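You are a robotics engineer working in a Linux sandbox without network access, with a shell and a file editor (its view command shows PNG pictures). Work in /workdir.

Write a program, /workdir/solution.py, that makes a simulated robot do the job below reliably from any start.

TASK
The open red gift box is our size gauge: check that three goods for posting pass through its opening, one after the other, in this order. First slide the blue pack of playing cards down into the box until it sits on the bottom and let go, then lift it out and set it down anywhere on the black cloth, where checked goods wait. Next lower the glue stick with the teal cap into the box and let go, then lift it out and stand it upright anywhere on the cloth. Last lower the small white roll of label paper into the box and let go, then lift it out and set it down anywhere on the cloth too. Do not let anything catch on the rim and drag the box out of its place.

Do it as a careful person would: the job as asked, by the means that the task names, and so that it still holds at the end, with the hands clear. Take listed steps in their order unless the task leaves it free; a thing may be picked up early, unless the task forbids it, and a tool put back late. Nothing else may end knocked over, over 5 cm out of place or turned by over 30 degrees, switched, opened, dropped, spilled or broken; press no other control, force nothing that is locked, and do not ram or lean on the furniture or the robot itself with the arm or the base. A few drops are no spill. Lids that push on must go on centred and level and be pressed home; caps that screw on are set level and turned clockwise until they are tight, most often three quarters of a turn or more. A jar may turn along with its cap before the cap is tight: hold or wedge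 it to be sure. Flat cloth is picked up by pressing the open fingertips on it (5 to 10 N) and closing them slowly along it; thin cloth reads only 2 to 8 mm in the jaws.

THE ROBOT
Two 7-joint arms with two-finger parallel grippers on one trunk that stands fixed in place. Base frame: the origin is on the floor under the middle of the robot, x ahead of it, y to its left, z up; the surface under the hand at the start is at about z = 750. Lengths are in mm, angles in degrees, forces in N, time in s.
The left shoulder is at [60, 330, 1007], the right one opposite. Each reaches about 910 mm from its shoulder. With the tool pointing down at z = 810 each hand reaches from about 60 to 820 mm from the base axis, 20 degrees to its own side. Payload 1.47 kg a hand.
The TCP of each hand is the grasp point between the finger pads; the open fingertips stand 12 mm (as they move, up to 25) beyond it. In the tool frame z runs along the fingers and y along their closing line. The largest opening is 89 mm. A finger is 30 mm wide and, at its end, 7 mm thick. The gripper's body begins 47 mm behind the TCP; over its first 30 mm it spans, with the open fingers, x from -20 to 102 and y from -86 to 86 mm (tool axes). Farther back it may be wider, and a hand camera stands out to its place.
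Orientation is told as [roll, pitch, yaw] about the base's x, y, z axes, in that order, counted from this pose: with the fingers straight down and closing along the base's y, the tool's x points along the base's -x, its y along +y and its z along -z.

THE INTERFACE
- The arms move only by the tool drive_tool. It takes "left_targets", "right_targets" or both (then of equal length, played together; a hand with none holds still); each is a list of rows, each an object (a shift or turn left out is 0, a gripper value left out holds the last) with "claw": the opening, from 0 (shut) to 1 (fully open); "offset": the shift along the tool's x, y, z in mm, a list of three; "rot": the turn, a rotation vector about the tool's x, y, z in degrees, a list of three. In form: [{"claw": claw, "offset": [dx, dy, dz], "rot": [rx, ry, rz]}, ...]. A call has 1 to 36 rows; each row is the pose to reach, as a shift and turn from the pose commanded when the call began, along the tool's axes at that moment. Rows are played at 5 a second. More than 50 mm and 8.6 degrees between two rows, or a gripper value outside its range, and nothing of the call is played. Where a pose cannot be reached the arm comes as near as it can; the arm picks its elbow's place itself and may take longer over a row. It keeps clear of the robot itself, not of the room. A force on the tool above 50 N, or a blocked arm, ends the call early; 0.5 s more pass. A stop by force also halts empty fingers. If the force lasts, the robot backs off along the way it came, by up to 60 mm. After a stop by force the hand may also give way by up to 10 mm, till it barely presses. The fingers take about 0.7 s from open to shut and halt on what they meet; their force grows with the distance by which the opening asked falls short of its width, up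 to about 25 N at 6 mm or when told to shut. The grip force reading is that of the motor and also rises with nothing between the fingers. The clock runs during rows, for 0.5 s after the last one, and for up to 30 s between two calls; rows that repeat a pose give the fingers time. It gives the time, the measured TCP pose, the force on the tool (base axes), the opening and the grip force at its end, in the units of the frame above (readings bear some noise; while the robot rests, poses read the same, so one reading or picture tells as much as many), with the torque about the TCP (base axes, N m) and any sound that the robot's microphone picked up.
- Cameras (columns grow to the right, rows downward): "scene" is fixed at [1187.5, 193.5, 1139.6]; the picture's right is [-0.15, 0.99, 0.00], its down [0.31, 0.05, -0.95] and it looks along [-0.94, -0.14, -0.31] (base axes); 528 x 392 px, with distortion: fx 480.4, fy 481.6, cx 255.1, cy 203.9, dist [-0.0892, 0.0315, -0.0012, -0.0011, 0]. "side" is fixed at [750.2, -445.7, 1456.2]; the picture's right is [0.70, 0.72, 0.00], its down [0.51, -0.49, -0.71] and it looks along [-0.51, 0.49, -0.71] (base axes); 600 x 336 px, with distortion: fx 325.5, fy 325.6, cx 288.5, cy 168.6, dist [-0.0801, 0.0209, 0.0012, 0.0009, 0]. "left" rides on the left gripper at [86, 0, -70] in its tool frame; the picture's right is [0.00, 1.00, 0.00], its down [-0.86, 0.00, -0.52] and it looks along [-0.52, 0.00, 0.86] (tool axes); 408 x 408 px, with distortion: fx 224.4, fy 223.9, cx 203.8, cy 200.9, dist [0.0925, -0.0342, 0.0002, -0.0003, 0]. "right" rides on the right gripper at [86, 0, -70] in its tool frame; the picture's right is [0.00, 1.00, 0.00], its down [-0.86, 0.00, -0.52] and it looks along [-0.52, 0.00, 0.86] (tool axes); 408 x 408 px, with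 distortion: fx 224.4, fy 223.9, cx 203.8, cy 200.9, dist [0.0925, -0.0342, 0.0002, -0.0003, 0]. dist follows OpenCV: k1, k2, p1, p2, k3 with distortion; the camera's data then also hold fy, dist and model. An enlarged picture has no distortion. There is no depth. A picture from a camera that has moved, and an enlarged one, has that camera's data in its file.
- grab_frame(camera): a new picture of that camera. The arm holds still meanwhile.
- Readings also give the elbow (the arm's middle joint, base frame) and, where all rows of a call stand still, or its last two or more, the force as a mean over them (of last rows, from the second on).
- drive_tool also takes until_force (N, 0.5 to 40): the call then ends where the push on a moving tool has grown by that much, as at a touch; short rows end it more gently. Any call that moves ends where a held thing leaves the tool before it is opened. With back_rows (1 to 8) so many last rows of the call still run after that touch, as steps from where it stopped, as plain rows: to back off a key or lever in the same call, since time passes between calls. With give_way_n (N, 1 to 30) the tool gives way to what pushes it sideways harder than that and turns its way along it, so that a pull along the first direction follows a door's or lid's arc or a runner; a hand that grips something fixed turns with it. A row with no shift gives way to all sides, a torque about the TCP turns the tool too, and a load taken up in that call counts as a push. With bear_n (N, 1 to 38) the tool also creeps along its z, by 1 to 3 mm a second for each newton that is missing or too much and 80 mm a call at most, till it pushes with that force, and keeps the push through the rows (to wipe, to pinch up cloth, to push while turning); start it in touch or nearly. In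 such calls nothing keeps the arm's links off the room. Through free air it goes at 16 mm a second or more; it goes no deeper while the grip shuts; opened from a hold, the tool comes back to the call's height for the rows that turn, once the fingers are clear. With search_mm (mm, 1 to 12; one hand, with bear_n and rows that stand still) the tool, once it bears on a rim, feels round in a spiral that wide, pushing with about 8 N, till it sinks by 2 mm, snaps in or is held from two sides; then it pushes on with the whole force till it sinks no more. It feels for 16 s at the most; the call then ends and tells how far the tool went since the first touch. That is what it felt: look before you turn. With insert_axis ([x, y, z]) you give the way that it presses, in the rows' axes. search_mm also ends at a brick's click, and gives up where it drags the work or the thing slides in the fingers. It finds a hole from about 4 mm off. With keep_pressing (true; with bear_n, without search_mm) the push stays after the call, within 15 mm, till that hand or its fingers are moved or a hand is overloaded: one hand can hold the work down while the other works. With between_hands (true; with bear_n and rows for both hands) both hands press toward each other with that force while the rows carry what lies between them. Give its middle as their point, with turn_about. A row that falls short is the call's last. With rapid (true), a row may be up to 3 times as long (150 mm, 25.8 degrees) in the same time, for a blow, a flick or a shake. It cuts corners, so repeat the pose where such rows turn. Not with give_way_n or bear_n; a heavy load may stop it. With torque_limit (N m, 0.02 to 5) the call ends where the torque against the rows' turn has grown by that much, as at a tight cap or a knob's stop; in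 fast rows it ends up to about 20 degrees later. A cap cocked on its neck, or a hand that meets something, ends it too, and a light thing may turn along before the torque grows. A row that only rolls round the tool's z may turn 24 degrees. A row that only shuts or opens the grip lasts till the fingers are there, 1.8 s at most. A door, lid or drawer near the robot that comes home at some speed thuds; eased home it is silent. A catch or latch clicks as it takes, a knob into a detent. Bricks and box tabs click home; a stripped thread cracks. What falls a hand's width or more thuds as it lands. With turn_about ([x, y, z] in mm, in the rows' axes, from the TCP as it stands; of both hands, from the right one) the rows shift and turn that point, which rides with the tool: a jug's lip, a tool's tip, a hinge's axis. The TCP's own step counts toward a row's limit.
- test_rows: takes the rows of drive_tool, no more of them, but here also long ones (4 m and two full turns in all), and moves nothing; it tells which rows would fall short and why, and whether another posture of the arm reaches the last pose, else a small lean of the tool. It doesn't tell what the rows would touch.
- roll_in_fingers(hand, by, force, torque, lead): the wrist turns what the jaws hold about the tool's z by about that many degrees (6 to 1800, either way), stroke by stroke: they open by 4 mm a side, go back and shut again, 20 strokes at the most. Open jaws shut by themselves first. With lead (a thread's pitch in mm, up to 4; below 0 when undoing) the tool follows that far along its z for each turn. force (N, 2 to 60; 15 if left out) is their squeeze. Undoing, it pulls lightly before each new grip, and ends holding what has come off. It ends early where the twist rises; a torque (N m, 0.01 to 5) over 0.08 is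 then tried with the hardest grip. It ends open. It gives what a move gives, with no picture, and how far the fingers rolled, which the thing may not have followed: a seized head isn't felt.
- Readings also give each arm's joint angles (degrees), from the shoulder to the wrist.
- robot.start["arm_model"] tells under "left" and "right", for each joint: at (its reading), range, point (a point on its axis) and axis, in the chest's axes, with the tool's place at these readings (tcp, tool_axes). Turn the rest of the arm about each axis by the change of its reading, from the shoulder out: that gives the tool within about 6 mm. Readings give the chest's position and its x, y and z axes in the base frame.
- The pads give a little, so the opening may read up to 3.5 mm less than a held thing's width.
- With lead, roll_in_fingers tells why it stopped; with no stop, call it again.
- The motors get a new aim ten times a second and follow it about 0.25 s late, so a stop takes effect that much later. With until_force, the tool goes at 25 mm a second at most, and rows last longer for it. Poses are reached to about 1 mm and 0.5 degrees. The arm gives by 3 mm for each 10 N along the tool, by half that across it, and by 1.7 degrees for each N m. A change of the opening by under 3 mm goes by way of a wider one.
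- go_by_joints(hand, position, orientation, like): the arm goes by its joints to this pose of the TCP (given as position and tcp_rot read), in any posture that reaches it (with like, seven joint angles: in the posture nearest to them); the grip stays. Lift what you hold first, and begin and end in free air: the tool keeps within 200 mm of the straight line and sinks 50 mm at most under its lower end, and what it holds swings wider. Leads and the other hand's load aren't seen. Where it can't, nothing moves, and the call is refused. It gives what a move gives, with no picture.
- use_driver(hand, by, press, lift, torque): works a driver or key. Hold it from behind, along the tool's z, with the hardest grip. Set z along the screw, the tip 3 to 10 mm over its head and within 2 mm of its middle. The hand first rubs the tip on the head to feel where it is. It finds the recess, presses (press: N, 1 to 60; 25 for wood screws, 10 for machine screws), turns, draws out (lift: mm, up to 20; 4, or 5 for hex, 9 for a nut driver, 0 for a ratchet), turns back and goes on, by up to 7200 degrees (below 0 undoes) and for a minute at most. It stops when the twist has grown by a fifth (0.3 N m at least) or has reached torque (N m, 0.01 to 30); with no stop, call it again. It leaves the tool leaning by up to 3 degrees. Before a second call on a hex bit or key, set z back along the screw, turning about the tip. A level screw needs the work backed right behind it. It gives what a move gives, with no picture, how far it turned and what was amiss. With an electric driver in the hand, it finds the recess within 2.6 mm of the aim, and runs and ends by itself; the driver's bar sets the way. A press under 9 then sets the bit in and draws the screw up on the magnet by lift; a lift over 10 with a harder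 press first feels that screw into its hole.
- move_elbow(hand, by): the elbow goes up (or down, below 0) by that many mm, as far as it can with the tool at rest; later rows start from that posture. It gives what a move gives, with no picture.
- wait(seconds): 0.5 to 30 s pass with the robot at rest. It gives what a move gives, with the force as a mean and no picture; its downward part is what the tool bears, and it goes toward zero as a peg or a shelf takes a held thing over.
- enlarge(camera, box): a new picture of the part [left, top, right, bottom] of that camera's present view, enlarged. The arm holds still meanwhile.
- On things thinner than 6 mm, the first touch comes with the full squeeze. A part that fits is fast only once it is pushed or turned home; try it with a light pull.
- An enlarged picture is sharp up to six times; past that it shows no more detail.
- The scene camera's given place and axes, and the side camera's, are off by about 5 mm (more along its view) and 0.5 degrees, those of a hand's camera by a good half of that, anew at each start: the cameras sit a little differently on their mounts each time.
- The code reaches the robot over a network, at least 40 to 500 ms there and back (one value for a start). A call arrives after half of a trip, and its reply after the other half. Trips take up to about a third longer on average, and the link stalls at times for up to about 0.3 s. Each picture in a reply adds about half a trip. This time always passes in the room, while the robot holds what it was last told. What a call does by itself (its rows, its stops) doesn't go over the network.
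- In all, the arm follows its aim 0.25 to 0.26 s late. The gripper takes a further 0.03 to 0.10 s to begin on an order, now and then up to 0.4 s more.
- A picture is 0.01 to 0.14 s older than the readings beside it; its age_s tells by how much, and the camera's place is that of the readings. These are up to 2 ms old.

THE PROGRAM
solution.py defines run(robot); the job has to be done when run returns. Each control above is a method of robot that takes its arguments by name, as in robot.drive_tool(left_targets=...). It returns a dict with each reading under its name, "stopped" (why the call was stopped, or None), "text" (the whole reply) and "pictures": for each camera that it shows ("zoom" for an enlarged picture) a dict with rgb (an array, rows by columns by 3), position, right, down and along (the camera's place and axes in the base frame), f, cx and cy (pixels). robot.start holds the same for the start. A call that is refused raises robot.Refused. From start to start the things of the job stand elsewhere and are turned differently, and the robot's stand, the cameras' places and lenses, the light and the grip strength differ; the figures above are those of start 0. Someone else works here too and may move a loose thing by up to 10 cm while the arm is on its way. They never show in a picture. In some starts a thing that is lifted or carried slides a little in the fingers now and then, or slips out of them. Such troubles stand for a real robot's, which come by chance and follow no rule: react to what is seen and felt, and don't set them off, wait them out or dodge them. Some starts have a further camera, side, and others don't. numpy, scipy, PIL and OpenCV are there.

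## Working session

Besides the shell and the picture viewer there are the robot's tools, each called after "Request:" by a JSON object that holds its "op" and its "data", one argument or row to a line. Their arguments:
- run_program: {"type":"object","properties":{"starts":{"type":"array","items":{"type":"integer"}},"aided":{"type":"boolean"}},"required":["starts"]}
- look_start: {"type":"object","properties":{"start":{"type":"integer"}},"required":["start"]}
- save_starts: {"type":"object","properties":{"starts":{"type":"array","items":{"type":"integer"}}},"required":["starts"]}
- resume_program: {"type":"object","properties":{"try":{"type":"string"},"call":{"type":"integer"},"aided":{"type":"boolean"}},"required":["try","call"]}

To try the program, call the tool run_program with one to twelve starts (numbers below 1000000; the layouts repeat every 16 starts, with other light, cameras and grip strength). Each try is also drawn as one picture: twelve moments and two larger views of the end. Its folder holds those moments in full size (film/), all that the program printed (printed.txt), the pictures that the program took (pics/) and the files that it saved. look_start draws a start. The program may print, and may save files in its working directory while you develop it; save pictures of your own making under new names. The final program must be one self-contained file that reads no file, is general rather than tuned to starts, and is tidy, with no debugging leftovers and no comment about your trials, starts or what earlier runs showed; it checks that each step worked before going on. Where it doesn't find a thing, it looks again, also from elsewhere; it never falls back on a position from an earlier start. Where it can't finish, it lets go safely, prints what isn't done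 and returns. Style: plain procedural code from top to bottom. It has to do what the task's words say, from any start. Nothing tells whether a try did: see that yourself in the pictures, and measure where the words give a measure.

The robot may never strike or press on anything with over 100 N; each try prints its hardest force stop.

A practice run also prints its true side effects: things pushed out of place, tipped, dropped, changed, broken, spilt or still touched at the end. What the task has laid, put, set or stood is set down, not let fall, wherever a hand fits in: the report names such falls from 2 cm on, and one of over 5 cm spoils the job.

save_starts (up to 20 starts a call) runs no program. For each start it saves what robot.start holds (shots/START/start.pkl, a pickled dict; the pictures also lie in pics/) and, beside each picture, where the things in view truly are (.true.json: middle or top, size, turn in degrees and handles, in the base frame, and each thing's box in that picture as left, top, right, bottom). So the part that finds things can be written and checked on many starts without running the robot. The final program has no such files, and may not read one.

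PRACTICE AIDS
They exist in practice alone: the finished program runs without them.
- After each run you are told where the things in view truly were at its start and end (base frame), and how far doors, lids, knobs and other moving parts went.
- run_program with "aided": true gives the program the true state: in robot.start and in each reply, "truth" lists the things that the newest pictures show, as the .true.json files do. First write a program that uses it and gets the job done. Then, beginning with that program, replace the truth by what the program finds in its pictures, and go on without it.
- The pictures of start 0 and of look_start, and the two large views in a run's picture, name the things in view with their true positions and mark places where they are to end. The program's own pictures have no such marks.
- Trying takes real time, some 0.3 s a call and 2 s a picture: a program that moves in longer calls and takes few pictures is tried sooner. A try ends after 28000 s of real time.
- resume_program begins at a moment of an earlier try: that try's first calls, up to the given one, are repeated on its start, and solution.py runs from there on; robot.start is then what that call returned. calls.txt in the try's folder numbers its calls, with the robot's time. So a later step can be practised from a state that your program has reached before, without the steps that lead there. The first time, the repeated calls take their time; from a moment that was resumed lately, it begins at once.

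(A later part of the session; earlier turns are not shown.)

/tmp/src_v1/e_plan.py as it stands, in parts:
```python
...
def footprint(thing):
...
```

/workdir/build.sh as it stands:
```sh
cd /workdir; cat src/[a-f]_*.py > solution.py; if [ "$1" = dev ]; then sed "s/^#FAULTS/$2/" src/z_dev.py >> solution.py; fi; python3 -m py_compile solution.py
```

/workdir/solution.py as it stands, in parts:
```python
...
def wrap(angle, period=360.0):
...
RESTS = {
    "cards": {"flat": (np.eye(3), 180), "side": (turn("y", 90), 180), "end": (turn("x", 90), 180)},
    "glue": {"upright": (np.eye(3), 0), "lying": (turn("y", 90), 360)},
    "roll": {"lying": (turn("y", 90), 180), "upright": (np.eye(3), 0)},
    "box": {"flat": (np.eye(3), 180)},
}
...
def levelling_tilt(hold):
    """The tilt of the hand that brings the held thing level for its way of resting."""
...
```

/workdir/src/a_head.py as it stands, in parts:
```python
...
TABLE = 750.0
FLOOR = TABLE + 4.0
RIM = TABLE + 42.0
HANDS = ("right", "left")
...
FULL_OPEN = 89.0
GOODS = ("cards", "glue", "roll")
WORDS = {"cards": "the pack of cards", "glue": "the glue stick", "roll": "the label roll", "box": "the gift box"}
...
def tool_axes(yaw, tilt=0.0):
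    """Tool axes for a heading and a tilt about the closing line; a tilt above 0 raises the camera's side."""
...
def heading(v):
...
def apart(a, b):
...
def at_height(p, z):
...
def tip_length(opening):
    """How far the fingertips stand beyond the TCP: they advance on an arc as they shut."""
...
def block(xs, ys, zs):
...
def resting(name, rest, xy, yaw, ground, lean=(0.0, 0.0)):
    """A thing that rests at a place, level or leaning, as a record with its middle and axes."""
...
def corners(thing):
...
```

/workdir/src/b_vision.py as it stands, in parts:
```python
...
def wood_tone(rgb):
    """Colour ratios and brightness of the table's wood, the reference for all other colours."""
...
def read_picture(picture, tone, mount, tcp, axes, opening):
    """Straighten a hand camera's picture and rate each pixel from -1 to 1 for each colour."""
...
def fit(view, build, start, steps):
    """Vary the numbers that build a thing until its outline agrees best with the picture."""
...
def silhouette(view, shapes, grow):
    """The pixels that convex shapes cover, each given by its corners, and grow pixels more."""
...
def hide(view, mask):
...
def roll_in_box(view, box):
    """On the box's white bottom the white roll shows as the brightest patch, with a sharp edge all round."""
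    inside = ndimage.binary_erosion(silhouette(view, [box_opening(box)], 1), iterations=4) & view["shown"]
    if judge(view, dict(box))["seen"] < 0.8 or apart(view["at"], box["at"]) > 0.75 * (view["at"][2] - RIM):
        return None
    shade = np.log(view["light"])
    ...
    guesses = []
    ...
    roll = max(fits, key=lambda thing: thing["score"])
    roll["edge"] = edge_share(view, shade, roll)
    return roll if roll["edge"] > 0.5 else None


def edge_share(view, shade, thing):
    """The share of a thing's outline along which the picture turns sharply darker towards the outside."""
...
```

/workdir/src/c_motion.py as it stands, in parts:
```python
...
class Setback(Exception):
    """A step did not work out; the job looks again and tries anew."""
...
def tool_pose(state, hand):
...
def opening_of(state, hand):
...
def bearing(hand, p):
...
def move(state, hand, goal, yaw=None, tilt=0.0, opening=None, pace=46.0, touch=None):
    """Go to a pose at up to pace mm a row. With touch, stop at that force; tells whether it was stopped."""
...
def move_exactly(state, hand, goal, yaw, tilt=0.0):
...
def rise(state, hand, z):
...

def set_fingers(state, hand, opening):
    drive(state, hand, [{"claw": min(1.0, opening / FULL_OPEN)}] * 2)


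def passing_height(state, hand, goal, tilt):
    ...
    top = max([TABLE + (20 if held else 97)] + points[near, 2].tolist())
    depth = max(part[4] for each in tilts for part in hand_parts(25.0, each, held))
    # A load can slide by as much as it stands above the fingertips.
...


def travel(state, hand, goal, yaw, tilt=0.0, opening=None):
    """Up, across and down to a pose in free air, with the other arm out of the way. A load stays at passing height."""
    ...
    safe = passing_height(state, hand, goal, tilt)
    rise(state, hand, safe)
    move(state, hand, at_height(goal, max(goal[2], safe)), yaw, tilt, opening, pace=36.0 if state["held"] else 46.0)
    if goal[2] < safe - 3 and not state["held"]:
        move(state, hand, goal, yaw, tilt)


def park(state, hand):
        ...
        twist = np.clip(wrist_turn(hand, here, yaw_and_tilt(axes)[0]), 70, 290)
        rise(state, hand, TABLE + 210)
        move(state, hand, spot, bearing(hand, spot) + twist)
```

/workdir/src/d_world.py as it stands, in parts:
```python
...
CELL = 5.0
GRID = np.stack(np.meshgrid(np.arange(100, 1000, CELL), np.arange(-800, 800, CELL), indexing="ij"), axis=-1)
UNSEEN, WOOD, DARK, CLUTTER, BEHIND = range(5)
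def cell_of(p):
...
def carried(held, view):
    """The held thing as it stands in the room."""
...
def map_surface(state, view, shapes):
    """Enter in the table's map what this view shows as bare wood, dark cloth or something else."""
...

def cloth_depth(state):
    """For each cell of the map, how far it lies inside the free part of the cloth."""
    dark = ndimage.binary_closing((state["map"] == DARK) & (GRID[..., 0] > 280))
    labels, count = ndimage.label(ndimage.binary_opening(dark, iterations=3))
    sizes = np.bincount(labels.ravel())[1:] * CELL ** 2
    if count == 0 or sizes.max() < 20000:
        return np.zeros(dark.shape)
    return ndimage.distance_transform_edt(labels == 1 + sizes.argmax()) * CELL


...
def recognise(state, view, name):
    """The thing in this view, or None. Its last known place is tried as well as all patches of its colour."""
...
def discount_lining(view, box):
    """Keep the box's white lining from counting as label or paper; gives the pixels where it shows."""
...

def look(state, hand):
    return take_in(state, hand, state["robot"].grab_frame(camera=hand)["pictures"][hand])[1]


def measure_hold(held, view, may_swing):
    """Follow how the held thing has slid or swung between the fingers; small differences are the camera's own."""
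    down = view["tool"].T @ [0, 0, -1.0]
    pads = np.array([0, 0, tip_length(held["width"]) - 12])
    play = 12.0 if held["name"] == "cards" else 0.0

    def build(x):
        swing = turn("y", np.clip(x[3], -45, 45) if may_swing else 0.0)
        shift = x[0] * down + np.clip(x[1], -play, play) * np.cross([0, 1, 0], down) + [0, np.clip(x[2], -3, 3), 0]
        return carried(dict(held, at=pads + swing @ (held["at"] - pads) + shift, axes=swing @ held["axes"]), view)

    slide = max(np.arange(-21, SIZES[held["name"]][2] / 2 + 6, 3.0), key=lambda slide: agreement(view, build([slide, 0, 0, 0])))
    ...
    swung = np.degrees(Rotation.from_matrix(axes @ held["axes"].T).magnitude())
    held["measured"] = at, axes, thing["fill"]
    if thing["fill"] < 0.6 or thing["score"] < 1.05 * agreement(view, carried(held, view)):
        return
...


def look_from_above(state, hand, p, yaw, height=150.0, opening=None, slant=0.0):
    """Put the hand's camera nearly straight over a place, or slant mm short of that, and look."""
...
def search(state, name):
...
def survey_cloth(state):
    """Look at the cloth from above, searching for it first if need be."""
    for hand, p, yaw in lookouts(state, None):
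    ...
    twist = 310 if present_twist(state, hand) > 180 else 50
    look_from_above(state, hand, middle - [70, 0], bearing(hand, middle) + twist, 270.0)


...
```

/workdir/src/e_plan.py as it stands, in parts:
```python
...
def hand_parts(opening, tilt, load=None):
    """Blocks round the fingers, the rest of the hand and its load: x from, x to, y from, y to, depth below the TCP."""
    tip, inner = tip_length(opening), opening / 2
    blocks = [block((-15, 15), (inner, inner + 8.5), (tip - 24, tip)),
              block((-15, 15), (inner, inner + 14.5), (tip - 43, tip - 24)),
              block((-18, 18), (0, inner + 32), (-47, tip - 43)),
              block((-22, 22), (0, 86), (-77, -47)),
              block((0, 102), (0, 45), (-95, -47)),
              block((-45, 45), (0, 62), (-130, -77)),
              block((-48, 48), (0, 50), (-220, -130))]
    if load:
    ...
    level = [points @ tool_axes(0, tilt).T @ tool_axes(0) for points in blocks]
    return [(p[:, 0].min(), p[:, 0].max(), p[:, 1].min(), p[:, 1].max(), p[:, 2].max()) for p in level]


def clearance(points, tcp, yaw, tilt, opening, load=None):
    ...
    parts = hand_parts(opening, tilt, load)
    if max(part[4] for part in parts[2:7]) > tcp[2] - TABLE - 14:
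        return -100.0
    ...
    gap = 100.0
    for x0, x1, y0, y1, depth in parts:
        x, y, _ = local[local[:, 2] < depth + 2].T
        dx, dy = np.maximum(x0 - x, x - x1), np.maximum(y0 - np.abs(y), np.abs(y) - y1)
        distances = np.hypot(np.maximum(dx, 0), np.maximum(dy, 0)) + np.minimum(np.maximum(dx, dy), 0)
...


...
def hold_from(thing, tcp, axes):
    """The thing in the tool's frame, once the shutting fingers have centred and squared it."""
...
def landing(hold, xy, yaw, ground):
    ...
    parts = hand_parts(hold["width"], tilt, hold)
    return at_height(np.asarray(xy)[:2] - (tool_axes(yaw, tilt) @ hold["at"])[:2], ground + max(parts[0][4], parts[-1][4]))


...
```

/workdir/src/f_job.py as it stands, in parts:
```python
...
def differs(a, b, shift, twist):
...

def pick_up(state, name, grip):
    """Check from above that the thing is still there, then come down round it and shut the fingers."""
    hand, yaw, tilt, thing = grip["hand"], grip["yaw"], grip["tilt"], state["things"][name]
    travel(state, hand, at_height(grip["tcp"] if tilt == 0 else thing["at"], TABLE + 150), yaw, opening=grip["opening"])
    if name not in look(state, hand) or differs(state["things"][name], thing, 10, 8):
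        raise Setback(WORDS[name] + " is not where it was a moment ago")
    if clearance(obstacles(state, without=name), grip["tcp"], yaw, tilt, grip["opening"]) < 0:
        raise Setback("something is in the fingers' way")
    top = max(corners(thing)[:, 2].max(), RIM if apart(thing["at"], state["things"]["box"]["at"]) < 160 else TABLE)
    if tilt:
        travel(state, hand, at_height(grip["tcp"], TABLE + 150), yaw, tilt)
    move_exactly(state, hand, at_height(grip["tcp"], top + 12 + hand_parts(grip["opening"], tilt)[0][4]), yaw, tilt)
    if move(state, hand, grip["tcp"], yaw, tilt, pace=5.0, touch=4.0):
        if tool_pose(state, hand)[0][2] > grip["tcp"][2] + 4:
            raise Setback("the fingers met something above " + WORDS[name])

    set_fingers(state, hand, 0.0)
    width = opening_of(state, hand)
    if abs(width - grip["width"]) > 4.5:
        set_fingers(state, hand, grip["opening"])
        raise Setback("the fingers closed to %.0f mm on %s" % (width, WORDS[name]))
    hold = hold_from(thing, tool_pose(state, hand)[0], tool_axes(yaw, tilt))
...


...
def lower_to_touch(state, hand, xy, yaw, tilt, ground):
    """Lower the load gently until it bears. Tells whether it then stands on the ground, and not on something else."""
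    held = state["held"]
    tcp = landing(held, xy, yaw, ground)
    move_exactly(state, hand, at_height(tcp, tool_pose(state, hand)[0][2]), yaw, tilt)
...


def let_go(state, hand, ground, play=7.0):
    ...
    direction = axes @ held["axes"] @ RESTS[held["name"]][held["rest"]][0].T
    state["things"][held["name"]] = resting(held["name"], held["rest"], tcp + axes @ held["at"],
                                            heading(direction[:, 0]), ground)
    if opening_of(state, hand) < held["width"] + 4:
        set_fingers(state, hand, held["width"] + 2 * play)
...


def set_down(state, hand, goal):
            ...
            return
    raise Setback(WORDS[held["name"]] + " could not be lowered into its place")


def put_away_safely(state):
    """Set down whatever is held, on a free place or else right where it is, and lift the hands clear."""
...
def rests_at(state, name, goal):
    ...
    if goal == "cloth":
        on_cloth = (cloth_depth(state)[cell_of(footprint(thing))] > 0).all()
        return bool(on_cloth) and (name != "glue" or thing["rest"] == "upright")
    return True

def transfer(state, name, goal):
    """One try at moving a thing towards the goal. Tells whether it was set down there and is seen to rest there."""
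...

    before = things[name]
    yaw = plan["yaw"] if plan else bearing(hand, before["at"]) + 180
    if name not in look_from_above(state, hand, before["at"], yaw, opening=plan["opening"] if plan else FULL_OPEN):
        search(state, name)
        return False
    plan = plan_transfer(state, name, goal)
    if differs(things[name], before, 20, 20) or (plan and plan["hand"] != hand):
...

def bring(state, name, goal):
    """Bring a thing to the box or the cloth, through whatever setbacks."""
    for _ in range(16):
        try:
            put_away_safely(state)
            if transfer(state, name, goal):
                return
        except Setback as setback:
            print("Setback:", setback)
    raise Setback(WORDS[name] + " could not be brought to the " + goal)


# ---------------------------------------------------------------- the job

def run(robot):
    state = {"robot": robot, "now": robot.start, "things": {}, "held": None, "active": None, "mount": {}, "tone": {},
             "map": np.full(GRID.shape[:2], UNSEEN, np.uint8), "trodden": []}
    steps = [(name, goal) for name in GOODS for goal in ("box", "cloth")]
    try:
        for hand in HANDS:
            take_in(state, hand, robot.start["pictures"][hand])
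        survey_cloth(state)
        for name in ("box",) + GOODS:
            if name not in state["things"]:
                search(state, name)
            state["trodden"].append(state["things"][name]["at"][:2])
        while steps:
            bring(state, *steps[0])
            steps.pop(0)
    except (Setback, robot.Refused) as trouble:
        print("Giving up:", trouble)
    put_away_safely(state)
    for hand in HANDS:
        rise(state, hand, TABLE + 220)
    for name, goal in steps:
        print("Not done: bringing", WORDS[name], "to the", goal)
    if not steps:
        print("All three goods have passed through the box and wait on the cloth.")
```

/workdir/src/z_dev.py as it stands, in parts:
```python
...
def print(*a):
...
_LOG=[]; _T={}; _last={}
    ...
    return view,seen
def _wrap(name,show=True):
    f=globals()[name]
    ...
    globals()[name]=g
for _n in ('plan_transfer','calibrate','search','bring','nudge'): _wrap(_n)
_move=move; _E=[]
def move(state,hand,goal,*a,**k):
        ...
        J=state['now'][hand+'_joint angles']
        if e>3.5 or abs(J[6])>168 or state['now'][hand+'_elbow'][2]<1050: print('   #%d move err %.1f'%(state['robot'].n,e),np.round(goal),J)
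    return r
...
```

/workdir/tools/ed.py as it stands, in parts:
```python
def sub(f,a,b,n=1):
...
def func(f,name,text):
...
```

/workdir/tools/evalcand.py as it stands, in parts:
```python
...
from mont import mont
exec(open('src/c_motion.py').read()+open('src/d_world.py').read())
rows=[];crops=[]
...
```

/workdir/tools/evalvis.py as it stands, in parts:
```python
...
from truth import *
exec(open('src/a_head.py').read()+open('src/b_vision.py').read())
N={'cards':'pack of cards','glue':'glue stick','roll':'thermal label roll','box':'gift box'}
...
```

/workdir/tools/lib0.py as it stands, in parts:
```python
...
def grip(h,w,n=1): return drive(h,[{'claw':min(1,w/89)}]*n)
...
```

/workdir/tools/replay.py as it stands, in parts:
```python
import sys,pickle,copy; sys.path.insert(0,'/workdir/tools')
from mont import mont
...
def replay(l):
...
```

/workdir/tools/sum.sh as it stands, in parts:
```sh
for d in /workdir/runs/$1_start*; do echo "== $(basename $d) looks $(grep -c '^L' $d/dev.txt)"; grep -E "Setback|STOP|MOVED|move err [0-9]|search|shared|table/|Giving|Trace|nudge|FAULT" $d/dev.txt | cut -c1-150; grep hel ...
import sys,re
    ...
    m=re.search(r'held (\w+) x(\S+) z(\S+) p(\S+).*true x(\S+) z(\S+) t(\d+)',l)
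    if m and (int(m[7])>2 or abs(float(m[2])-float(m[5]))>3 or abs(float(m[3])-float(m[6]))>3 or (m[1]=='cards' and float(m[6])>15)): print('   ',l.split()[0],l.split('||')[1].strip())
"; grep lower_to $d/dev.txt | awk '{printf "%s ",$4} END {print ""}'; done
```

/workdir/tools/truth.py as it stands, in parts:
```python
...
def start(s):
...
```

```bash
cd /workdir; cat tools/ed.py; cat > /tmp/e1.py <<'E'
import sys; sys.path.insert(0,'/workdir/tools')
from ed import *
# --- motion
sub('src/c_motion.py','''def set_fingers(state, hand, opening):''','''def raise_elbow(state, hand):
    """Left to itself the elbow wanders sideways, until the shoulder is at the end of its range."""
    lift, roll = np.radians(state["now"][hand + "_joint angles"][1:3])
    if abs(np.sin(lift) * np.sin(roll)) > 0.25:
        state["now"] = state["robot"].move_elbow(hand=hand, by=300)


def set_fingers(state, hand, opening):''')
sub('src/c_motion.py','''    rise(state, hand, safe)
    move(state, hand, at_height(goal''','''    rise(state, hand, safe)
    if not state["held"]:
        raise_elbow(state, hand)
    move(state, hand, at_height(goal''')
sub('src/c_motion.py','depth = max(part[4] for each','depth = max(part[3] for each')
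sub('src/c_motion.py','''        rise(state, hand, TABLE + 210)
''','''        rise(state, hand, TABLE + 210)
        raise_elbow(state, hand)
''')
# --- plan: solid blocks
sub('src/e_plan.py','''its load: x from, x to, y from, y to, depth below the TCP."""
    tip, inner = tip_length(opening), opening / 2
    blocks = [block((-15, 15), (inner, inner + 8.5), (tip - 24, tip)),
              block((-15, 15), (inner, inner + 14.5), (tip - 43, tip - 24)),
              block((-18, 18), (0, inner + 32), (-47, tip - 43)),
              block((-22, 22), (0, 86), (-77, -47)),
              block((0, 102), (0, 45), (-95, -47)),
              block((-45, 45), (0, 62), (-130, -77)),
              block((-48, 48), (0, 50), (-220, -130))]''','''its load: x from, x to, half width, depth below the TCP."""
    tip, inner = tip_length(opening), opening / 2
    blocks = [block((-15, 15), (inner + 8.5,), (tip - 24, tip)),
              block((-15, 15), (inner + 14.5,), (tip - 43, tip - 24)),
              block((-18, 18), (inner + 32,), (-47, tip - 43)),
              block((-22, 22), (86,), (-77, -47)),
              block((0, 102), (45,), (-95, -47)),
              block((-45, 45), (62,), (-130, -77)),
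              block((-48, 48), (50,), (-220, -130))]''')
sub('src/e_plan.py','p[:, 0].max(), p[:, 1].min(), p[:, 1].max(), p[:, 2].max())','p[:, 0].max(), p[:, 1].max(), p[:, 2].max())')
sub('src/e_plan.py','max(part[4] for part in parts[2:7])','max(part[3] for part in parts[2:7])')
sub('src/e_plan.py','for x0, x1, y0, y1, depth in parts:','for x0, x1, half, depth in parts:')
sub('src/e_plan.py','np.maximum(y0 - np.abs(y), np.abs(y) - y1)','np.abs(y) - half')
sub('src/e_plan.py','max(parts[0][4], parts[-1][4])','max(parts[0][3], parts[-1][3])')
# --- world
sub('src/d_world.py','''def cloth_depth(state):
    """For each cell of the map, how far it lies inside the free part of the cloth."""
    dark = ndimage.binary_closing((state["map"] == DARK) & (GRID[..., 0] > 280))
    labels, count = ndimage.label(ndimage.binary_opening(dark, iterations=3))
    sizes = np.bincount(labels.ravel())[1:] * CELL ** 2
    if count == 0 or sizes.max() < 20000:
        return np.zeros(dark.shape)
    return ndimage.distance_transform_edt(labels == 1 + sizes.argmax()) * CELL
''','''def cloth_depth(state):
    """For each cell of the map, how far it lies inside the free part of the cloth."""
    dark = ndimage.binary_closing((state["map"] == DARK) & (GRID[..., 0] > 280))
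    labels, count = ndimage.label(ndimage.binary_opening(dark, iterations=3))
    sizes = np.bincount(labels.ravel())[1:] * CELL ** 2
    if count == 0 or sizes.max() < 20000:
        return np.zeros(dark.shape)
    return ndimage.distance_transform_edt(labels == 1 + sizes.argmax()) * CELL
''')
func('src/d_world.py','take_in','''def view_of(state, hand, picture):
    if hand not in state["tone"]:
        state["tone"][hand] = wood_tone(picture["rgb"])
    return read_picture(picture, state["tone"][hand], state["mount"].get(hand, np.zeros(3)),
                        *tool_pose(state, hand), opening_of(state, hand))


def fresh_view(state, hand):
    return view_of(state, hand, state["robot"].grab_frame(camera=hand)["pictures"][hand])


def take_in(state, view):
    """Update the things, the hold and the map from a hand camera's view; gives the names seen in it."""
    things, held = state["things"], state["held"]
    shapes, seen = [], set()
    lined = discount_lining(view, things.get("box"))
    if held:
        # Against the white lining, the glue stick shows too little of itself to tell a swing.
        on_white = lined[silhouette(view, [corners(carried(held, view))], 3)].any()
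        measure_hold(held, view, may_swing=held["name"] == "cards" or not on_white)
        shapes.append(corners(carried(held, view)))
        hide(view, silhouette(view, shapes, 5))
    for name in ("box",) + GOODS:
        if held and held["name"] == name:
            continue
        thing = recognise(state, view, name)
        if thing:
            things[name] = thing
            seen.add(name)
        if name in things:
            shapes.append(corners(things[name]))
            view["bare"] = view["bare"] | silhouette(view, shapes[-1:], 3)
        if thing and name == "box":
            discount_lining(view, thing)
        if thing and name == "glue":
            hide(view, silhouette(view, shapes[-1:], 3))
    map_surface(state, view, shapes)
    return seen
''')
func('src/d_world.py','look','''def look(state, hand):
    return take_in(state, fresh_view(state, hand))


def hard_to_see(thing):
    return thing["name"] == "roll" and thing["ground"] == FLOOR


def still_there(state, hand, thing):
    """A last glance between the fingers, in case someone has moved the thing meanwhile."""
    view = fresh_view(state, hand)
    discount_lining(view, state["things"]["box"])
    again = fit(view, lambda x: dict(thing, at=thing["at"] + [*x, 0]), [0, 0], [5, 5])
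    return again["fill"] > 0.6 and apart(again["at"], thing["at"]) < 8
''')
sub('src/d_world.py','''small differences are the camera's own."""
''','''small differences are the camera's own."""
    if held["name"] == "roll":
        return
''')
sub('src/d_world.py','''    held["measured"] = at, axes, thing["fill"]
''','')
sub('src/d_world.py','''    look_from_above(state, hand, middle - [70, 0], bearing(hand, middle) + twist, 270.0)''','''    return look_from_above(state, hand, middle - [70, 0], bearing(hand, middle) + twist, 270.0)''')
sub('src/d_world.py','''searching for it first if need be."""''','''searching for it first if need be; gives the names of the things seen."""''')
sub('src/b_vision.py','''    roll["edge"] = edge_share(view, shade, roll)
    return roll if roll["edge"] > 0.5 else None''','''    return roll if edge_share(view, shade, roll) > 0.5 else None''')
# --- job
func('src/f_job.py','pick_up','''def pick_up(state, name, grip):
    """Come down round the thing, if it is still there, and shut the fingers."""
    hand, yaw, tilt, thing = grip["hand"], grip["yaw"], grip["tilt"], state["things"][name]
    top = max(corners(thing)[:, 2].max(), RIM if apart(thing["at"], state["things"]["box"]["at"]) < 160 else TABLE)
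    travel(state, hand, at_height(grip["tcp"], TABLE + 150), yaw, tilt, grip["opening"])
    move_exactly(state, hand, at_height(grip["tcp"], top + 12 + hand_parts(grip["opening"], tilt)[0][3]), yaw, tilt)
    state["things"][name] = dict(thing, unsure=True)
    if not hard_to_see(thing) and not still_there(state, hand, thing):
        raise Setback(WORDS[name] + " is not where it was a moment ago")
    if move(state, hand, grip["tcp"], yaw, tilt, pace=5.0, touch=4.0):
        if tool_pose(state, hand)[0][2] > grip["tcp"][2] + 4:
            raise Setback("the fingers met something above " + WORDS[name])

    set_fingers(state, hand, 0.0)
    width = opening_of(state, hand)
    if not -4.5 < width - grip["width"] < 2:
        set_fingers(state, hand, grip["opening"])
        raise Setback("the fingers closed to %.0f mm on %s" % (width, WORDS[name]))
    hold = hold_from(thing, tool_pose(state, hand)[0], tool_axes(yaw, tilt))
    state["held"] = dict(hold, hand=hand, width=width, rest=grip["rest"])
''')
sub('src/f_job.py','''    state["things"][held["name"]] = resting(held["name"], held["rest"], tcp + axes @ held["at"],
                                            heading(direction[:, 0]), ground)
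''','''    placed = resting(held["name"], held["rest"], tcp + axes @ held["at"], heading(direction[:, 0]), ground)
    state["things"][held["name"]] = dict(placed, unsure=True)
''')
sub('src/f_job.py','''    held = state["held"]
    for _ in range(6):''','''    held, bumps = state["held"], 0
    for _ in range(6):''')
sub('src/f_job.py','''            return
    raise Setback(WORDS[held["name"]] + " could not be lowered''','''            return
        bumps += 1
        if bumps == 2:
            break
    raise Setback(WORDS[held["name"]] + " could not be lowered''')
sub('src/f_job.py','''        on_cloth = (cloth_depth(state)[cell_of(footprint(thing))] > 0).all()
''','''        on_cloth = ndimage.binary_fill_holes(cloth_depth(state) > 0)[cell_of(footprint(thing))].all()
''')
sub('src/f_job.py','''    before = things[name]
''','''    before, box = things[name], things["box"]
''')
sub('src/f_job.py','''    if name not in look_from_above(state, hand, before["at"], yaw, opening=plan["opening"] if plan else FULL_OPEN):
        search(state, name)
        return False
''','''    seen = look_from_above(state, hand, before["at"], yaw, opening=plan["opening"] if plan else FULL_OPEN)
    if name not in seen and (not hard_to_see(before) or "box" not in seen or differs(things["box"], box, 8, 4)):
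        search(state, name)
        return False
''')
func('src/f_job.py','bring','''def bring(state, name, goal):
    """Bring a thing to the box or the cloth, through whatever setbacks, unless the same one keeps coming."""
    setbacks = []
    for _ in range(20):
        try:
            put_away_safely(state)
            if transfer(state, name, goal):
                return
        except Setback as setback:
            print("Setback:", setback)
            setbacks.append(str(setback))
            if setbacks.count(str(setback)) == 5:
                break
    raise Setback(WORDS[name] + " could not be brought to the " + goal)


def astray(state):
    """The goods that a fresh look does not show resting on the cloth."""
    seen = survey_cloth(state)
    for name in GOODS:
        if name not in seen:
            search(state, name)
    return [name for name in GOODS if not rests_at(state, name, "cloth")]
''')
func('src/f_job.py','run','''def run(robot):
    state = {"robot": robot, "now": robot.start, "things": {}, "held": None, "active": None, "mount": {}, "tone": {},
             "map": np.full(GRID.shape[:2], UNSEEN, np.uint8), "trodden": []}
    steps, checked = [(name, goal) for name in GOODS for goal in ("box", "cloth")], False
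    try:
        for hand in HANDS:
            take_in(state, view_of(state, hand, robot.start["pictures"][hand]))
        survey_cloth(state)
        for name in ("box",) + GOODS:
            if name not in state["things"]:
                search(state, name)
            state["trodden"].append(state["things"][name]["at"][:2])
        for _ in range(3):
            while steps:
                bring(state, *steps[0])
                steps.pop(0)
            steps = [(name, "cloth") for name in astray(state)]
            checked = not steps
            if checked:
                break
    except (Setback, robot.Refused) as trouble:
        print("Giving up:", trouble)
    try:
        put_away_safely(state)
        for hand in HANDS:
            rise(state, hand, TABLE + 220)
    except (Setback, robot.Refused) as trouble:
        print("Not done: lifting the hands clear;", trouble)
    for name, goal in steps:
        print("Not done: bringing", WORDS[name], "to the", goal)
    if checked:
        print("All three goods have passed through the box and wait on the cloth.")
    elif not steps:
        print("Not done: the last check of the cloth")
''')
E
python3 /tmp/e1.py; grep -n "\[4\]" src/*.py; grep -n "take_in" tools/*.py src/z_dev.py
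```

```text
def sub(f,a,b,n=1):
    p=f'/workdir/src/{f}.py'; s=open(p).read()
    assert s.count(a)>=1,('missing',f,a)
    assert n!=1 or s.count(a)==1,('multiple',f,a)
    open(p,'w').write(s.replace(a,b))
def func(f,name,text):
    import re
    p=f'/workdir/src/{f}.py'; s=open(p).read()
    m=re.search(r'^def '+name+r'\(.*?(?=^\S|\Z)',s[:],re.S|re.M)
    i=s.index('def '+name+'('); j=re.search(r'\n\n\n(?=\S)|\n*\Z',s[i:]).start()+i
    open(p,'w').write(s[:i]+text.strip('\n')+s[j:])
src/c_motion.py:124:    depth = max(part[4] for each in tilts for part in hand_parts(25.0, each, held))
src/e_plan.py:35:    if max(part[4] for part in parts[2:7]) > tcp[2] - TABLE - 14:
src/e_plan.py:137:    return at_height(np.asarray(xy)[:2] - (tool_axes(yaw, tilt) @ hold["at"])[:2], ground + max(parts[0][4], parts[-1][4]))
src/f_job.py:21:    move_exactly(state, hand, at_height(grip["tcp"], top + 12 + hand_parts(grip["opening"], tilt)[0][4]), yaw, tilt)
tools/evalstart.py:11:        view,seen=take_in(state,hand,st['pictures'][hand]); o+=' '+hand[0].upper()
tools/replay.py:9:    view,seen=take_in(state,l['hand'],l['pic']); return state,view,seen
src/z_dev.py:29:_take_in=take_in
src/z_dev.py:30:def take_in(state,hand,picture):
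src/z_dev.py:34:    t0=_time.process_time(); view,seen=_take_in(state,hand,picture); T=_last['truth']Traceback (most recent call last):
  File "/tmp/e1.py", line 4, in <module>
    sub('src/c_motion.py','''def set_fingers(state, hand, opening):''','''def raise_elbow(state, hand):
    ~~~^^^^^^^^^^^^^^^^^^^^^^^^^^^^^^^^^^^^^^^^^^^^^^^^^^^^^^^^^^^^^^^^^^^^^^^^^^^^^^^^^^^^^^^^^^^^^^^^
        """Left to itself the elbow wanders sideways, until the shoulder is at the end of its range."""
        ^^^^^^^^^^^^^^^^^^^^^^^^^^^^^^^^^^^^^^^^^^^^^^^^^^^^^^^^^^^^^^^^^^^^^^^^^^^^^^^^^^^^^^^^^^^^^^^
    ...<4 lines>...
    
    
    def set_fingers(state, hand, opening):''')
    ^^^^^^^^^^^^^^^^^^^^^^^^^^^^^^^^^^^^^^^^^^
  File "/workdir/tools/ed.py", line 2, in sub
    p=f'/workdir/src/{f}.py'; s=open(p).read()
                                ~~~~^^^
FileNotFoundError: [Errno 2] No such file or directory: '/workdir/src/src/c_motion.py.py'
```

```bash
cd /workdir; sed -i -E "s#'src/([a-z]_[a-z]+)\.py'#'\1'#" /tmp/e1.py; python3 /tmp/e1.py; grep -n "\[4\]" src/*.py
python3 - <<'E'
import sys; sys.path.insert(0,'/workdir/tools')
from ed import *
s=open('/workdir/src/z_dev.py').read()
i=s.index('_take_in=take_in'); j=s.index('def _wrap(')
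s=s[:i]+'''_view_of=view_of
def view_of(state,hand,picture):
    import copy
    snap={k:copy.deepcopy(v) for k,v in state.items() if k not in('robot','now')}
    snap['now']={k:v for k,v in state['now'].items() if k not in('pictures','truth','text')}
    _LOG.append(dict(state=snap,hand=hand,pic=picture,truth=_last['truth'],call=state['robot'].n))
    view=_view_of(state,hand,picture); _last['hand']=hand
    _last['head']='L%d #%d %.0fs %s %s w%.0f'%(len(_LOG)-1,state['robot'].n,state['now']['clock'],hand[0],np.round(view['tcp']).astype(int).tolist(),opening_of(state,hand))
    return view
def _moved(state):
    h=state['held']
    for n,t in _last['truth'].items():
        if n in _T and not(h and h['name']==n) and _T[n][1] and apart(t['centre'],_T[n][0]['centre'])>4: print('   MOVED',n,_T[n][0]['centre'],'->',t['centre'],t['yaw'],t['tilt'])
        _T[n]=(t,not(h and h['name']==n))
    if h and h['name'] in _T: _T[h['name']]=(_T[h['name']][0],False)
_fit=fit
def fit(*a): _last['fit']=r=_fit(*a); return r
_still=still_there
def still_there(state,hand,thing):
    r=_still(state,hand,thing); a=_last['fit']; _LOG[-1]['glance']=thing
    print(_last['head'],'glance',thing['name'],r,'fill %.2f shift %.1f seen %.2f'%(a['fill'],apart(a['at'],thing['at']),a['seen'])); _moved(state); return r
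_take_in=take_in
def take_in(state,view):
    seen=_take_in(state,view); T=_last['truth']; s=_last['head']
    for n in sorted(seen):
        c=state['things'][n]; t=T.get(n); tag=n+('' if c['rest']==list(RESTS[n])[0] else '/'+c['rest'])+('/lean' if any(c['lean']) else '/rim' if c['ground']==RIM else '')
        if t: s+=' | %s %.0f,%.0f'%(tag,*(c['at']-t['centre'])[:2])+(' dz%.0f'%(c['at'][2]-t['centre'][2]) if abs(c['at'][2]-t['centre'][2])>3 else '')+('' if c['rest']=='upright' else ' %.0f°'%wrap(c['yaw']-t['yaw'],180))
        else: s+=' | %s @%.0f,%.0f'%(tag,*c['at'][:2])
    h=state['held']
    if h:
        s+=' || held %s x%.1f z%.1f p%.1f'%(h['name'],h['at'][0],h['at'][2],levelling_tilt(h))
        t=T.get(h['name'])
        if t: e=view['tool'].T@(np.array(t['centre'])-view['tcp']); s+=' (true x%.1f z%.1f t%s)'%(e[0],e[2],t['tilt'])
    print(s); _moved(state)
    return seen
'''+s[j:]
s=s.replace("'bring','nudge')","'bring','nudge','astray')")
s=s.replace("abs(J[6])>168 or","abs(J[6])>168 or abs(J[0])>150 or")
open('/workdir/src/z_dev.py','w').write(s)
for f,a,b in (('tools/replay.py',"view,seen=take_in(state,l['hand'],l['pic'])","view=view_of(state,l['hand'],l['pic']); seen=take_in(state,view)"),('tools/evalstart.py',"view,seen=take_in(state,hand,st['pictures'][hand])","view=view_of(state,hand,st['pictures'][hand]); seen=take_in(state,view)")):
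    t=open('/workdir/'+f).read(); assert a in t; open('/workdir/'+f,'w').write(t.replace(a,b))
E
sed -i 's/if m and (int(m\[7\])>2 or/if m and ((int(m[7])>2 and m[1]!="roll") or/; s/m\[1\]!="roll"/m[1]!='"'"'roll'"'"'/' tools/sum.sh; sed -i 's/|nudge|FAULT"/|nudge|FAULT|glance.*False|astray -> \\[.+\\]"/' tools/sum.sh; cat tools/sum.sh | head -3; sh build.sh dev; python3 -m pyflakes solution.py 2>&1 | head
```

```text
for d in /workdir/runs/$1_start*; do echo "== $(basename $d) looks $(grep -c '^L' $d/dev.txt)"; grep -E "Setback|STOP|MOVED|move err [0-9]|search|shared|table/|Giving|Trace|nudge|FAULT|glance.*False|astray -> \[.+\]" $d/dev.txt | cut -c1-150; grep held $d/dev.txt | python3 -c "
import sys,re
for l in sys.stdin:
python3.13: No module named pyflakes
```

Request:
{"op": "run_program", "data": {
  "starts": [12,13,14,15,9,10],
  "aided": true
}}

```text
start 12: the program ran to its end; ended at 296 s after 157 calls; force stops 0; side effects: none; picture: runs/012_start12/film.png
truly, at the start (base frame, mm): pack of cards middle [352.0, -163.0, 759.0], turned -38.0 degrees; gift box top [353.0, 115.0, 754.0], turned 59.0 degrees; work cloth middle [667.0, -139.0, 751.0]; glue stick middle [397.0, -391.0, 798.0], turned 16.0 degrees; gift box middle [353.0, 115.0, 771.0], turned 59.0 degrees; thermal label roll middle [345.0, 508.0, 766.0], turned -42.0 degrees; checked sticker pack middle [706.0, 190.0, 777.0], turned -135.0 degrees; rosebud sticker pack middle [715.0, 203.0, 777.0], turned -135.0 degrees; star sticker book middle [714.0, 189.0, 775.0], turned -135.0 degrees; posy sticker pack middle [718.0, 196.0, 778.0], turned -135.0 degrees; tulip sticker pack middle [716.0, 208.0, 776.0], turned -135.0 degrees; night sticker pack middle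 [714.0, 215.0, 771.0], turned -135.0 degrees; pebble sticker pack middle [727.0, 153.0, 783.0], turned -135.0 degrees; lilac sticker pack middle [711.0, 218.0, 769.0], turned -135.0 degrees; sprig sticker pack middle [720.0, 203.0, 776.0], turned -135.0 degrees; pond sticker pack middle [711.0, 220.0, 769.0], turned -135.0 degrees
truly, at the end (base frame, mm): pack of cards middle [610.0, -245.0, 761.0], turned 24.0 degrees; gift box top [353.0, 115.0, 754.0], turned 59.0 degrees; work cloth middle [667.0, -139.0, 751.0]; glue stick middle [621.0, -105.0, 800.0], turned 24.0 degrees; gift box middle [353.0, 115.0, 771.0], turned 59.0 degrees; thermal label roll middle [575.0, 15.0, 767.0], turned 164.0 degrees; pen case lid middle [761.0, -46.0, 772.0], turned to -0.0 degrees (shut 0.0, open 115.0); pen case middle [761.0, -46.0, 757.0], turned -90.0 degrees; rosy sticker pack middle [738.0, 139.0, 789.0], turned -135.0 degrees; landscape sticker pack middle [742.0, 146.0, 788.0], turned -135.0 degrees; pebble sticker pack middle [727.0, 153.0, 783.0], turned -135.0 degrees; bunny sticker book middle [754.0, 149.0, 779.0], turned -135.0 degrees; vine sticker pack middle [771.0, 147.0, 785.0], turned -135.0 degrees; bear sticker book middle [739.0, 164.0, 777.0], turned -135.0 degrees; memo flag pack middle [791.0, 76.0, 751.0], turned -161.0 degrees; mini glue bottle middle [828.0, 17.0, 761.0], turned -156.0 degrees
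truly, parts that move: pen case lid turns from 0 (shut) to 115 (open) degrees: -0 at the start, -0 to -0 on the way, -0 at the end; resin lamp switch slides from 0 (shut) to 12 (open) mm: 0 at the start, 0 to 0 on the way, 0 at the end; resin lamp drawer slides from 0 (shut) to 105 (open) mm: 0 at the start, 0 to 0 on the way, 0 at the end
All three goods have passed through the box and wait on the cloth.

start 13: the program ran to its end; ended at 286 s after 162 calls; force stops 0; side effects: none; picture: runs/012_start13/film.png
truly, at the start (base frame, mm): pack of cards middle [462.0, -88.0, 759.0], turned -83.0 degrees; gift box top [387.0, 50.0, 754.0], turned 22.0 degrees; work cloth middle [667.0, -139.0, 751.0]; glue stick middle [343.0, -168.0, 798.0], turned 87.0 degrees; gift box middle [387.0, 50.0, 771.0], turned 22.0 degrees; thermal label roll middle [451.0, 253.0, 766.0], turned -128.0 degrees; checked sticker pack middle [706.0, 190.0, 777.0], turned -135.0 degrees; star sticker book middle [714.0, 189.0, 775.0], turned -135.0 degrees; pebble sticker pack middle [727.0, 153.0, 783.0], turned -135.0 degrees; rosebud sticker pack middle [715.0, 203.0, 777.0], turned -135.0 degrees; posy sticker pack middle [718.0, 196.0, 778.0], turned -135.0 degrees; tulip sticker pack middle [716.0, 208.0, 776.0], turned -135.0 degrees; rosy sticker pack middle [738.0, 139.0, 789.0], turned -135.0 degrees; sprig sticker pack middle [720.0, 203.0, 776.0], turned -135.0 degrees; toadstool sticker book middle [726.0, 177.0, 776.0], turned -135.0 degrees; bunny sticker pack middle [733.0, 184.0, 784.0], turned -135.0 degrees
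truly, at the end (base frame, mm): pack of cards middle [611.0, -246.0, 761.0], turned -6.0 degrees; gift box top [387.0, 50.0, 754.0], turned 22.0 degrees; work cloth middle [667.0, -139.0, 751.0]; glue stick middle [619.0, -104.0, 800.0], turned 55.0 degrees; gift box middle [387.0, 50.0, 771.0], turned 22.0 degrees; thermal label roll middle [580.0, 15.0, 767.0], turned -137.0 degrees; pen case lid middle [761.0, -46.0, 772.0], turned to -0.0 degrees (shut 0.0, open 115.0); pen case middle [761.0, -46.0, 757.0], turned -90.0 degrees; rosy sticker pack middle [738.0, 139.0, 789.0], turned -135.0 degrees; landscape sticker pack middle [742.0, 146.0, 788.0], turned -135.0 degrees; pebble sticker pack middle [727.0, 153.0, 783.0], turned -135.0 degrees; narrow dotted washi tape middle [841.0, 99.0, 813.0], turned -59.0 degrees; bunny sticker book middle [754.0, 149.0, 779.0], turned -135.0 degrees; wash washi tape middle [842.0, 112.0, 823.0], turned 102.0 degrees; vine sticker pack middle [771.0, 147.0, 785.0], turned -135.0 degrees; memo flag pack middle [791.0, 76.0, 751.0], turned -161.0 degrees
truly, parts that move: pen case lid turns from 0 (shut) to 115 (open) degrees: -0 at the start, -0 to -0 on the way, -0 at the end; resin lamp switch slides from 0 (shut) to 12 (open) mm: 0 at the start, 0 to 0 on the way, 0 at the end; resin lamp drawer slides from 0 (shut) to 105 (open) mm: 0 at the start, 0 to 0 on the way, 0 at the end
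All three goods have passed through the box and wait on the cloth.

start 14: the program ran to its end; ended at 395 s after 194 calls; force stops 0; side effects: none; picture: runs/012_start14/film.png
truly, at the start (base frame, mm): pack of cards middle [457.0, -67.0, 759.0], turned 167.0 degrees; gift box top [498.0, 77.0, 754.0], turned 76.0 degrees; work cloth middle [717.0, -139.0, 751.0]; glue stick middle [485.0, -401.0, 798.0], turned 98.0 degrees; gift box middle [498.0, 77.0, 771.0], turned 76.0 degrees; thermal label roll middle [446.0, 505.0, 766.0], turned 170.0 degrees; checked sticker pack middle [756.0, 190.0, 777.0], turned -135.0 degrees; star sticker book middle [764.0, 189.0, 775.0], turned -135.0 degrees; rosebud sticker pack middle [765.0, 203.0, 777.0], turned -135.0 degrees; posy sticker pack middle [768.0, 196.0, 778.0], turned -135.0 degrees; tulip sticker pack middle [766.0, 208.0, 776.0], turned -135.0 degrees; pebble sticker pack middle [777.0, 153.0, 783.0], turned -135.0 degrees; night sticker pack middle [764.0, 215.0, 771.0], turned -135.0 degrees; lilac sticker pack middle [761.0, 218.0, 769.0], turned -135.0 degrees; pond sticker pack middle [761.0, 221.0, 769.0], turned -135.0 degrees; sprig sticker pack middle [770.0, 204.0, 776.0], turned -135.0 degrees
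truly, at the end (base frame, mm): pack of cards middle [666.0, -240.0, 761.0], turned -127.0 degrees; gift box top [498.0, 77.0, 754.0], turned 76.0 degrees; work cloth middle [717.0, -139.0, 751.0]; glue stick middle [667.0, -102.0, 800.0], turned 131.0 degrees; gift box middle [498.0, 77.0, 771.0], turned 76.0 degrees; thermal label roll middle [499.0, 76.0, 780.0], turned 160.0 degrees; checked sticker pack middle [756.0, 190.0, 777.0], turned -135.0 degrees; pebble sticker pack middle [777.0, 153.0, 783.0], turned -135.0 degrees; star sticker book middle [764.0, 189.0, 775.0], turned -135.0 degrees; rosebud sticker pack middle [765.0, 203.0, 777.0], turned -135.0 degrees; posy sticker pack middle [768.0, 196.0, 778.0], turned -135.0 degrees; rosy sticker pack middle [788.0, 139.0, 789.0], turned -135.0 degrees; tulip sticker pack middle [766.0, 208.0, 776.0], turned -135.0 degrees; toadstool sticker book middle [776.0, 177.0, 776.0], turned -135.0 degrees; landscape sticker pack middle [792.0, 146.0, 788.0], turned -135.0 degrees; sprig sticker pack middle [770.0, 204.0, 776.0], turned -135.0 degrees
truly, parts that move: pen case lid turns from 0 (shut) to 115 (open) degrees: -0 at the start, -0 to -0 on the way, -0 at the end; resin lamp switch slides from 0 (shut) to 12 (open) mm: 0 at the start, 0 to 0 on the way, 0 at the end; resin lamp drawer slides from 0 (shut) to 105 (open) mm: 0 at the start, 0 to 0 on the way, 0 at the end
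Giving up: the label roll could not be brought to the cloth
Not done: bringing the label roll to the cloth

start 15: the program ran to its end; ended at 301 s after 149 calls; force stops 0; side effects: none; picture: runs/012_start15/film.png
truly, at the start (base frame, mm): pack of cards middle [268.0, -70.0, 759.0], turned -21.0 degrees; gift box top [445.0, 218.0, 754.0], turned 166.0 degrees; work cloth middle [617.0, -89.0, 751.0]; glue stick middle [445.0, -18.0, 798.0], turned -75.0 degrees; gift box middle [445.0, 218.0, 771.0], turned 166.0 degrees; thermal label roll middle [351.0, 500.0, 766.0], turned 107.0 degrees
truly, at the end (base frame, mm): pack of cards middle [601.0, 10.0, 761.0], turned 104.0 degrees; gift box top [445.0, 218.0, 754.0], turned 166.0 degrees; work cloth middle [617.0, -89.0, 751.0]; glue stick middle [564.0, -125.0, 800.0], turned -24.0 degrees; gift box middle [445.0, 218.0, 771.0], turned 166.0 degrees; thermal label roll middle [521.0, 70.0, 767.0], turned -44.0 degrees; pen case lid middle [711.0, 4.0, 772.0], turned to -0.0 degrees (shut 0.0, open 115.0); pen case middle [711.0, 4.0, 757.0], turned -90.0 degrees; rosy sticker pack middle [688.0, 189.0, 789.0], turned -135.0 degrees; landscape sticker pack middle [692.0, 196.0, 788.0], turned -135.0 degrees; pebble sticker pack middle [677.0, 203.0, 783.0], turned -135.0 degrees; vine sticker pack middle [721.0, 197.0, 785.0], turned -135.0 degrees; wash washi tape middle [792.0, 162.0, 823.0], turned 102.0 degrees; memo flag pack middle [741.0, 126.0, 751.0], turned -161.0 degrees; toadstool sticker book middle [676.0, 227.0, 776.0], turned -135.0 degrees; bunny sticker pack middle [683.0, 234.0, 784.0], turned -135.0 degrees
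truly, parts that move: pen case lid turns from 0 (shut) to 115 (open) degrees: -0 at the start, -0 to -0 on the way, -0 at the end
All three goods have passed through the box and wait on the cloth.

start 9: the program ran to its end; ended at 441 s after 215 calls; force stops 0; side effects: none; picture: runs/012_start9/film.png
truly, at the start (base frame, mm): pack of cards middle [389.0, -237.0, 759.0], turned 69.0 degrees; gift box top [538.0, 305.0, 754.0], turned -12.0 degrees; work cloth middle [767.0, -139.0, 751.0]; glue stick middle [581.0, -340.0, 798.0], turned 156.0 degrees; gift box middle [538.0, 305.0, 771.0], turned -12.0 degrees; thermal label roll middle [507.0, 430.0, 766.0], turned -6.0 degrees
truly, at the end (base frame, mm): pack of cards middle [715.0, -244.0, 761.0], turned 82.0 degrees; gift box top [538.0, 305.0, 754.0], turned -12.0 degrees; work cloth middle [767.0, -139.0, 751.0]; glue stick middle [669.0, 24.0, 800.0], turned -139.0 degrees; gift box middle [538.0, 305.0, 771.0], turned -12.0 degrees; thermal label roll middle [704.0, -101.0, 767.0], turned -55.0 degrees; pen case lid middle [861.0, -46.0, 772.0], turned to -0.0 degrees (shut 0.0, open 115.0); pen case middle [861.0, -46.0, 757.0], turned -90.0 degrees; rosy sticker pack middle [838.0, 139.0, 789.0], turned -135.0 degrees; landscape sticker pack middle [842.0, 146.0, 788.0], turned -135.0 degrees; eraser middle [939.0, -30.0, 756.0], turned -72.0 degrees; pebble sticker pack middle [827.0, 153.0, 783.0], turned -135.0 degrees; mini glue bottle middle [928.0, 17.0, 761.0], turned -156.0 degrees; memo flag pack middle [891.0, 76.0, 751.0], turned -161.0 degrees; bunny sticker book middle [854.0, 149.0, 779.0], turned -135.0 degrees; narrow dotted washi tape middle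 [941.0, 99.0, 813.0], turned -59.0 degrees
truly, parts that move: pen case lid turns from 0 (shut) to 115 (open) degrees: -0 at the start, -0 to -0 on the way, -0 at the end; resin lamp drawer slides from 0 (shut) to 105 (open) mm: 0 at the start, 0 to 0 on the way, 0 at the end
All three goods have passed through the box and wait on the cloth.

start 10: the program ran to its end; ended at 279 s after 155 calls; force stops 0; side effects: none; picture: runs/012_start10/film.png
truly, at the start (base frame, mm): pack of cards middle [453.0, -255.0, 759.0], turned 35.0 degrees; gift box top [409.0, 71.0, 754.0], turned -64.0 degrees; work cloth middle [717.0, -189.0, 751.0]; glue stick middle [349.0, -211.0, 798.0], turned 53.0 degrees; gift box middle [409.0, 71.0, 771.0], turned -64.0 degrees; thermal label roll middle [456.0, 431.0, 766.0], turned 103.0 degrees
truly, at the end (base frame, mm): pack of cards middle [661.0, -295.0, 761.0], turned 78.0 degrees; gift box top [409.0, 71.0, 754.0], turned -64.0 degrees; work cloth middle [717.0, -189.0, 751.0]; glue stick middle [667.0, -154.0, 800.0], turned 52.0 degrees; gift box middle [409.0, 71.0, 771.0], turned -64.0 degrees; thermal label roll middle [622.0, -31.0, 767.0], turned -17.0 degrees; pen case lid middle [811.0, -96.0, 772.0], turned to -0.0 degrees (shut 0.0, open 115.0); pen case middle [811.0, -96.0, 757.0], turned -90.0 degrees; eraser middle [889.0, -80.0, 756.0], turned -72.0 degrees; mini glue bottle middle [878.0, -33.0, 761.0], turned -156.0 degrees; mini memo pad middle [912.0, -78.0, 755.0], turned -72.0 degrees; open-fronted desk box middle [969.0, -137.0, 782.0], turned -91.0 degrees; memo block middle [875.0, -9.0, 752.0], turned -164.0 degrees; wide cloud washi tape middle [962.0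, -38.0, 829.0], turned -72.0 degrees; memo flag pack middle [841.0, 26.0, 751.0], turned -161.0 degrees; rosy sticker pack middle [788.0, 89.0, 789.0], turned -135.0 degrees
truly, parts that move: pen case lid turns from 0 (shut) to 115 (open) degrees: -0 at the start, -0 to -0 on the way, -0 at the end
All three goods have passed through the box and wait on the cloth.
```

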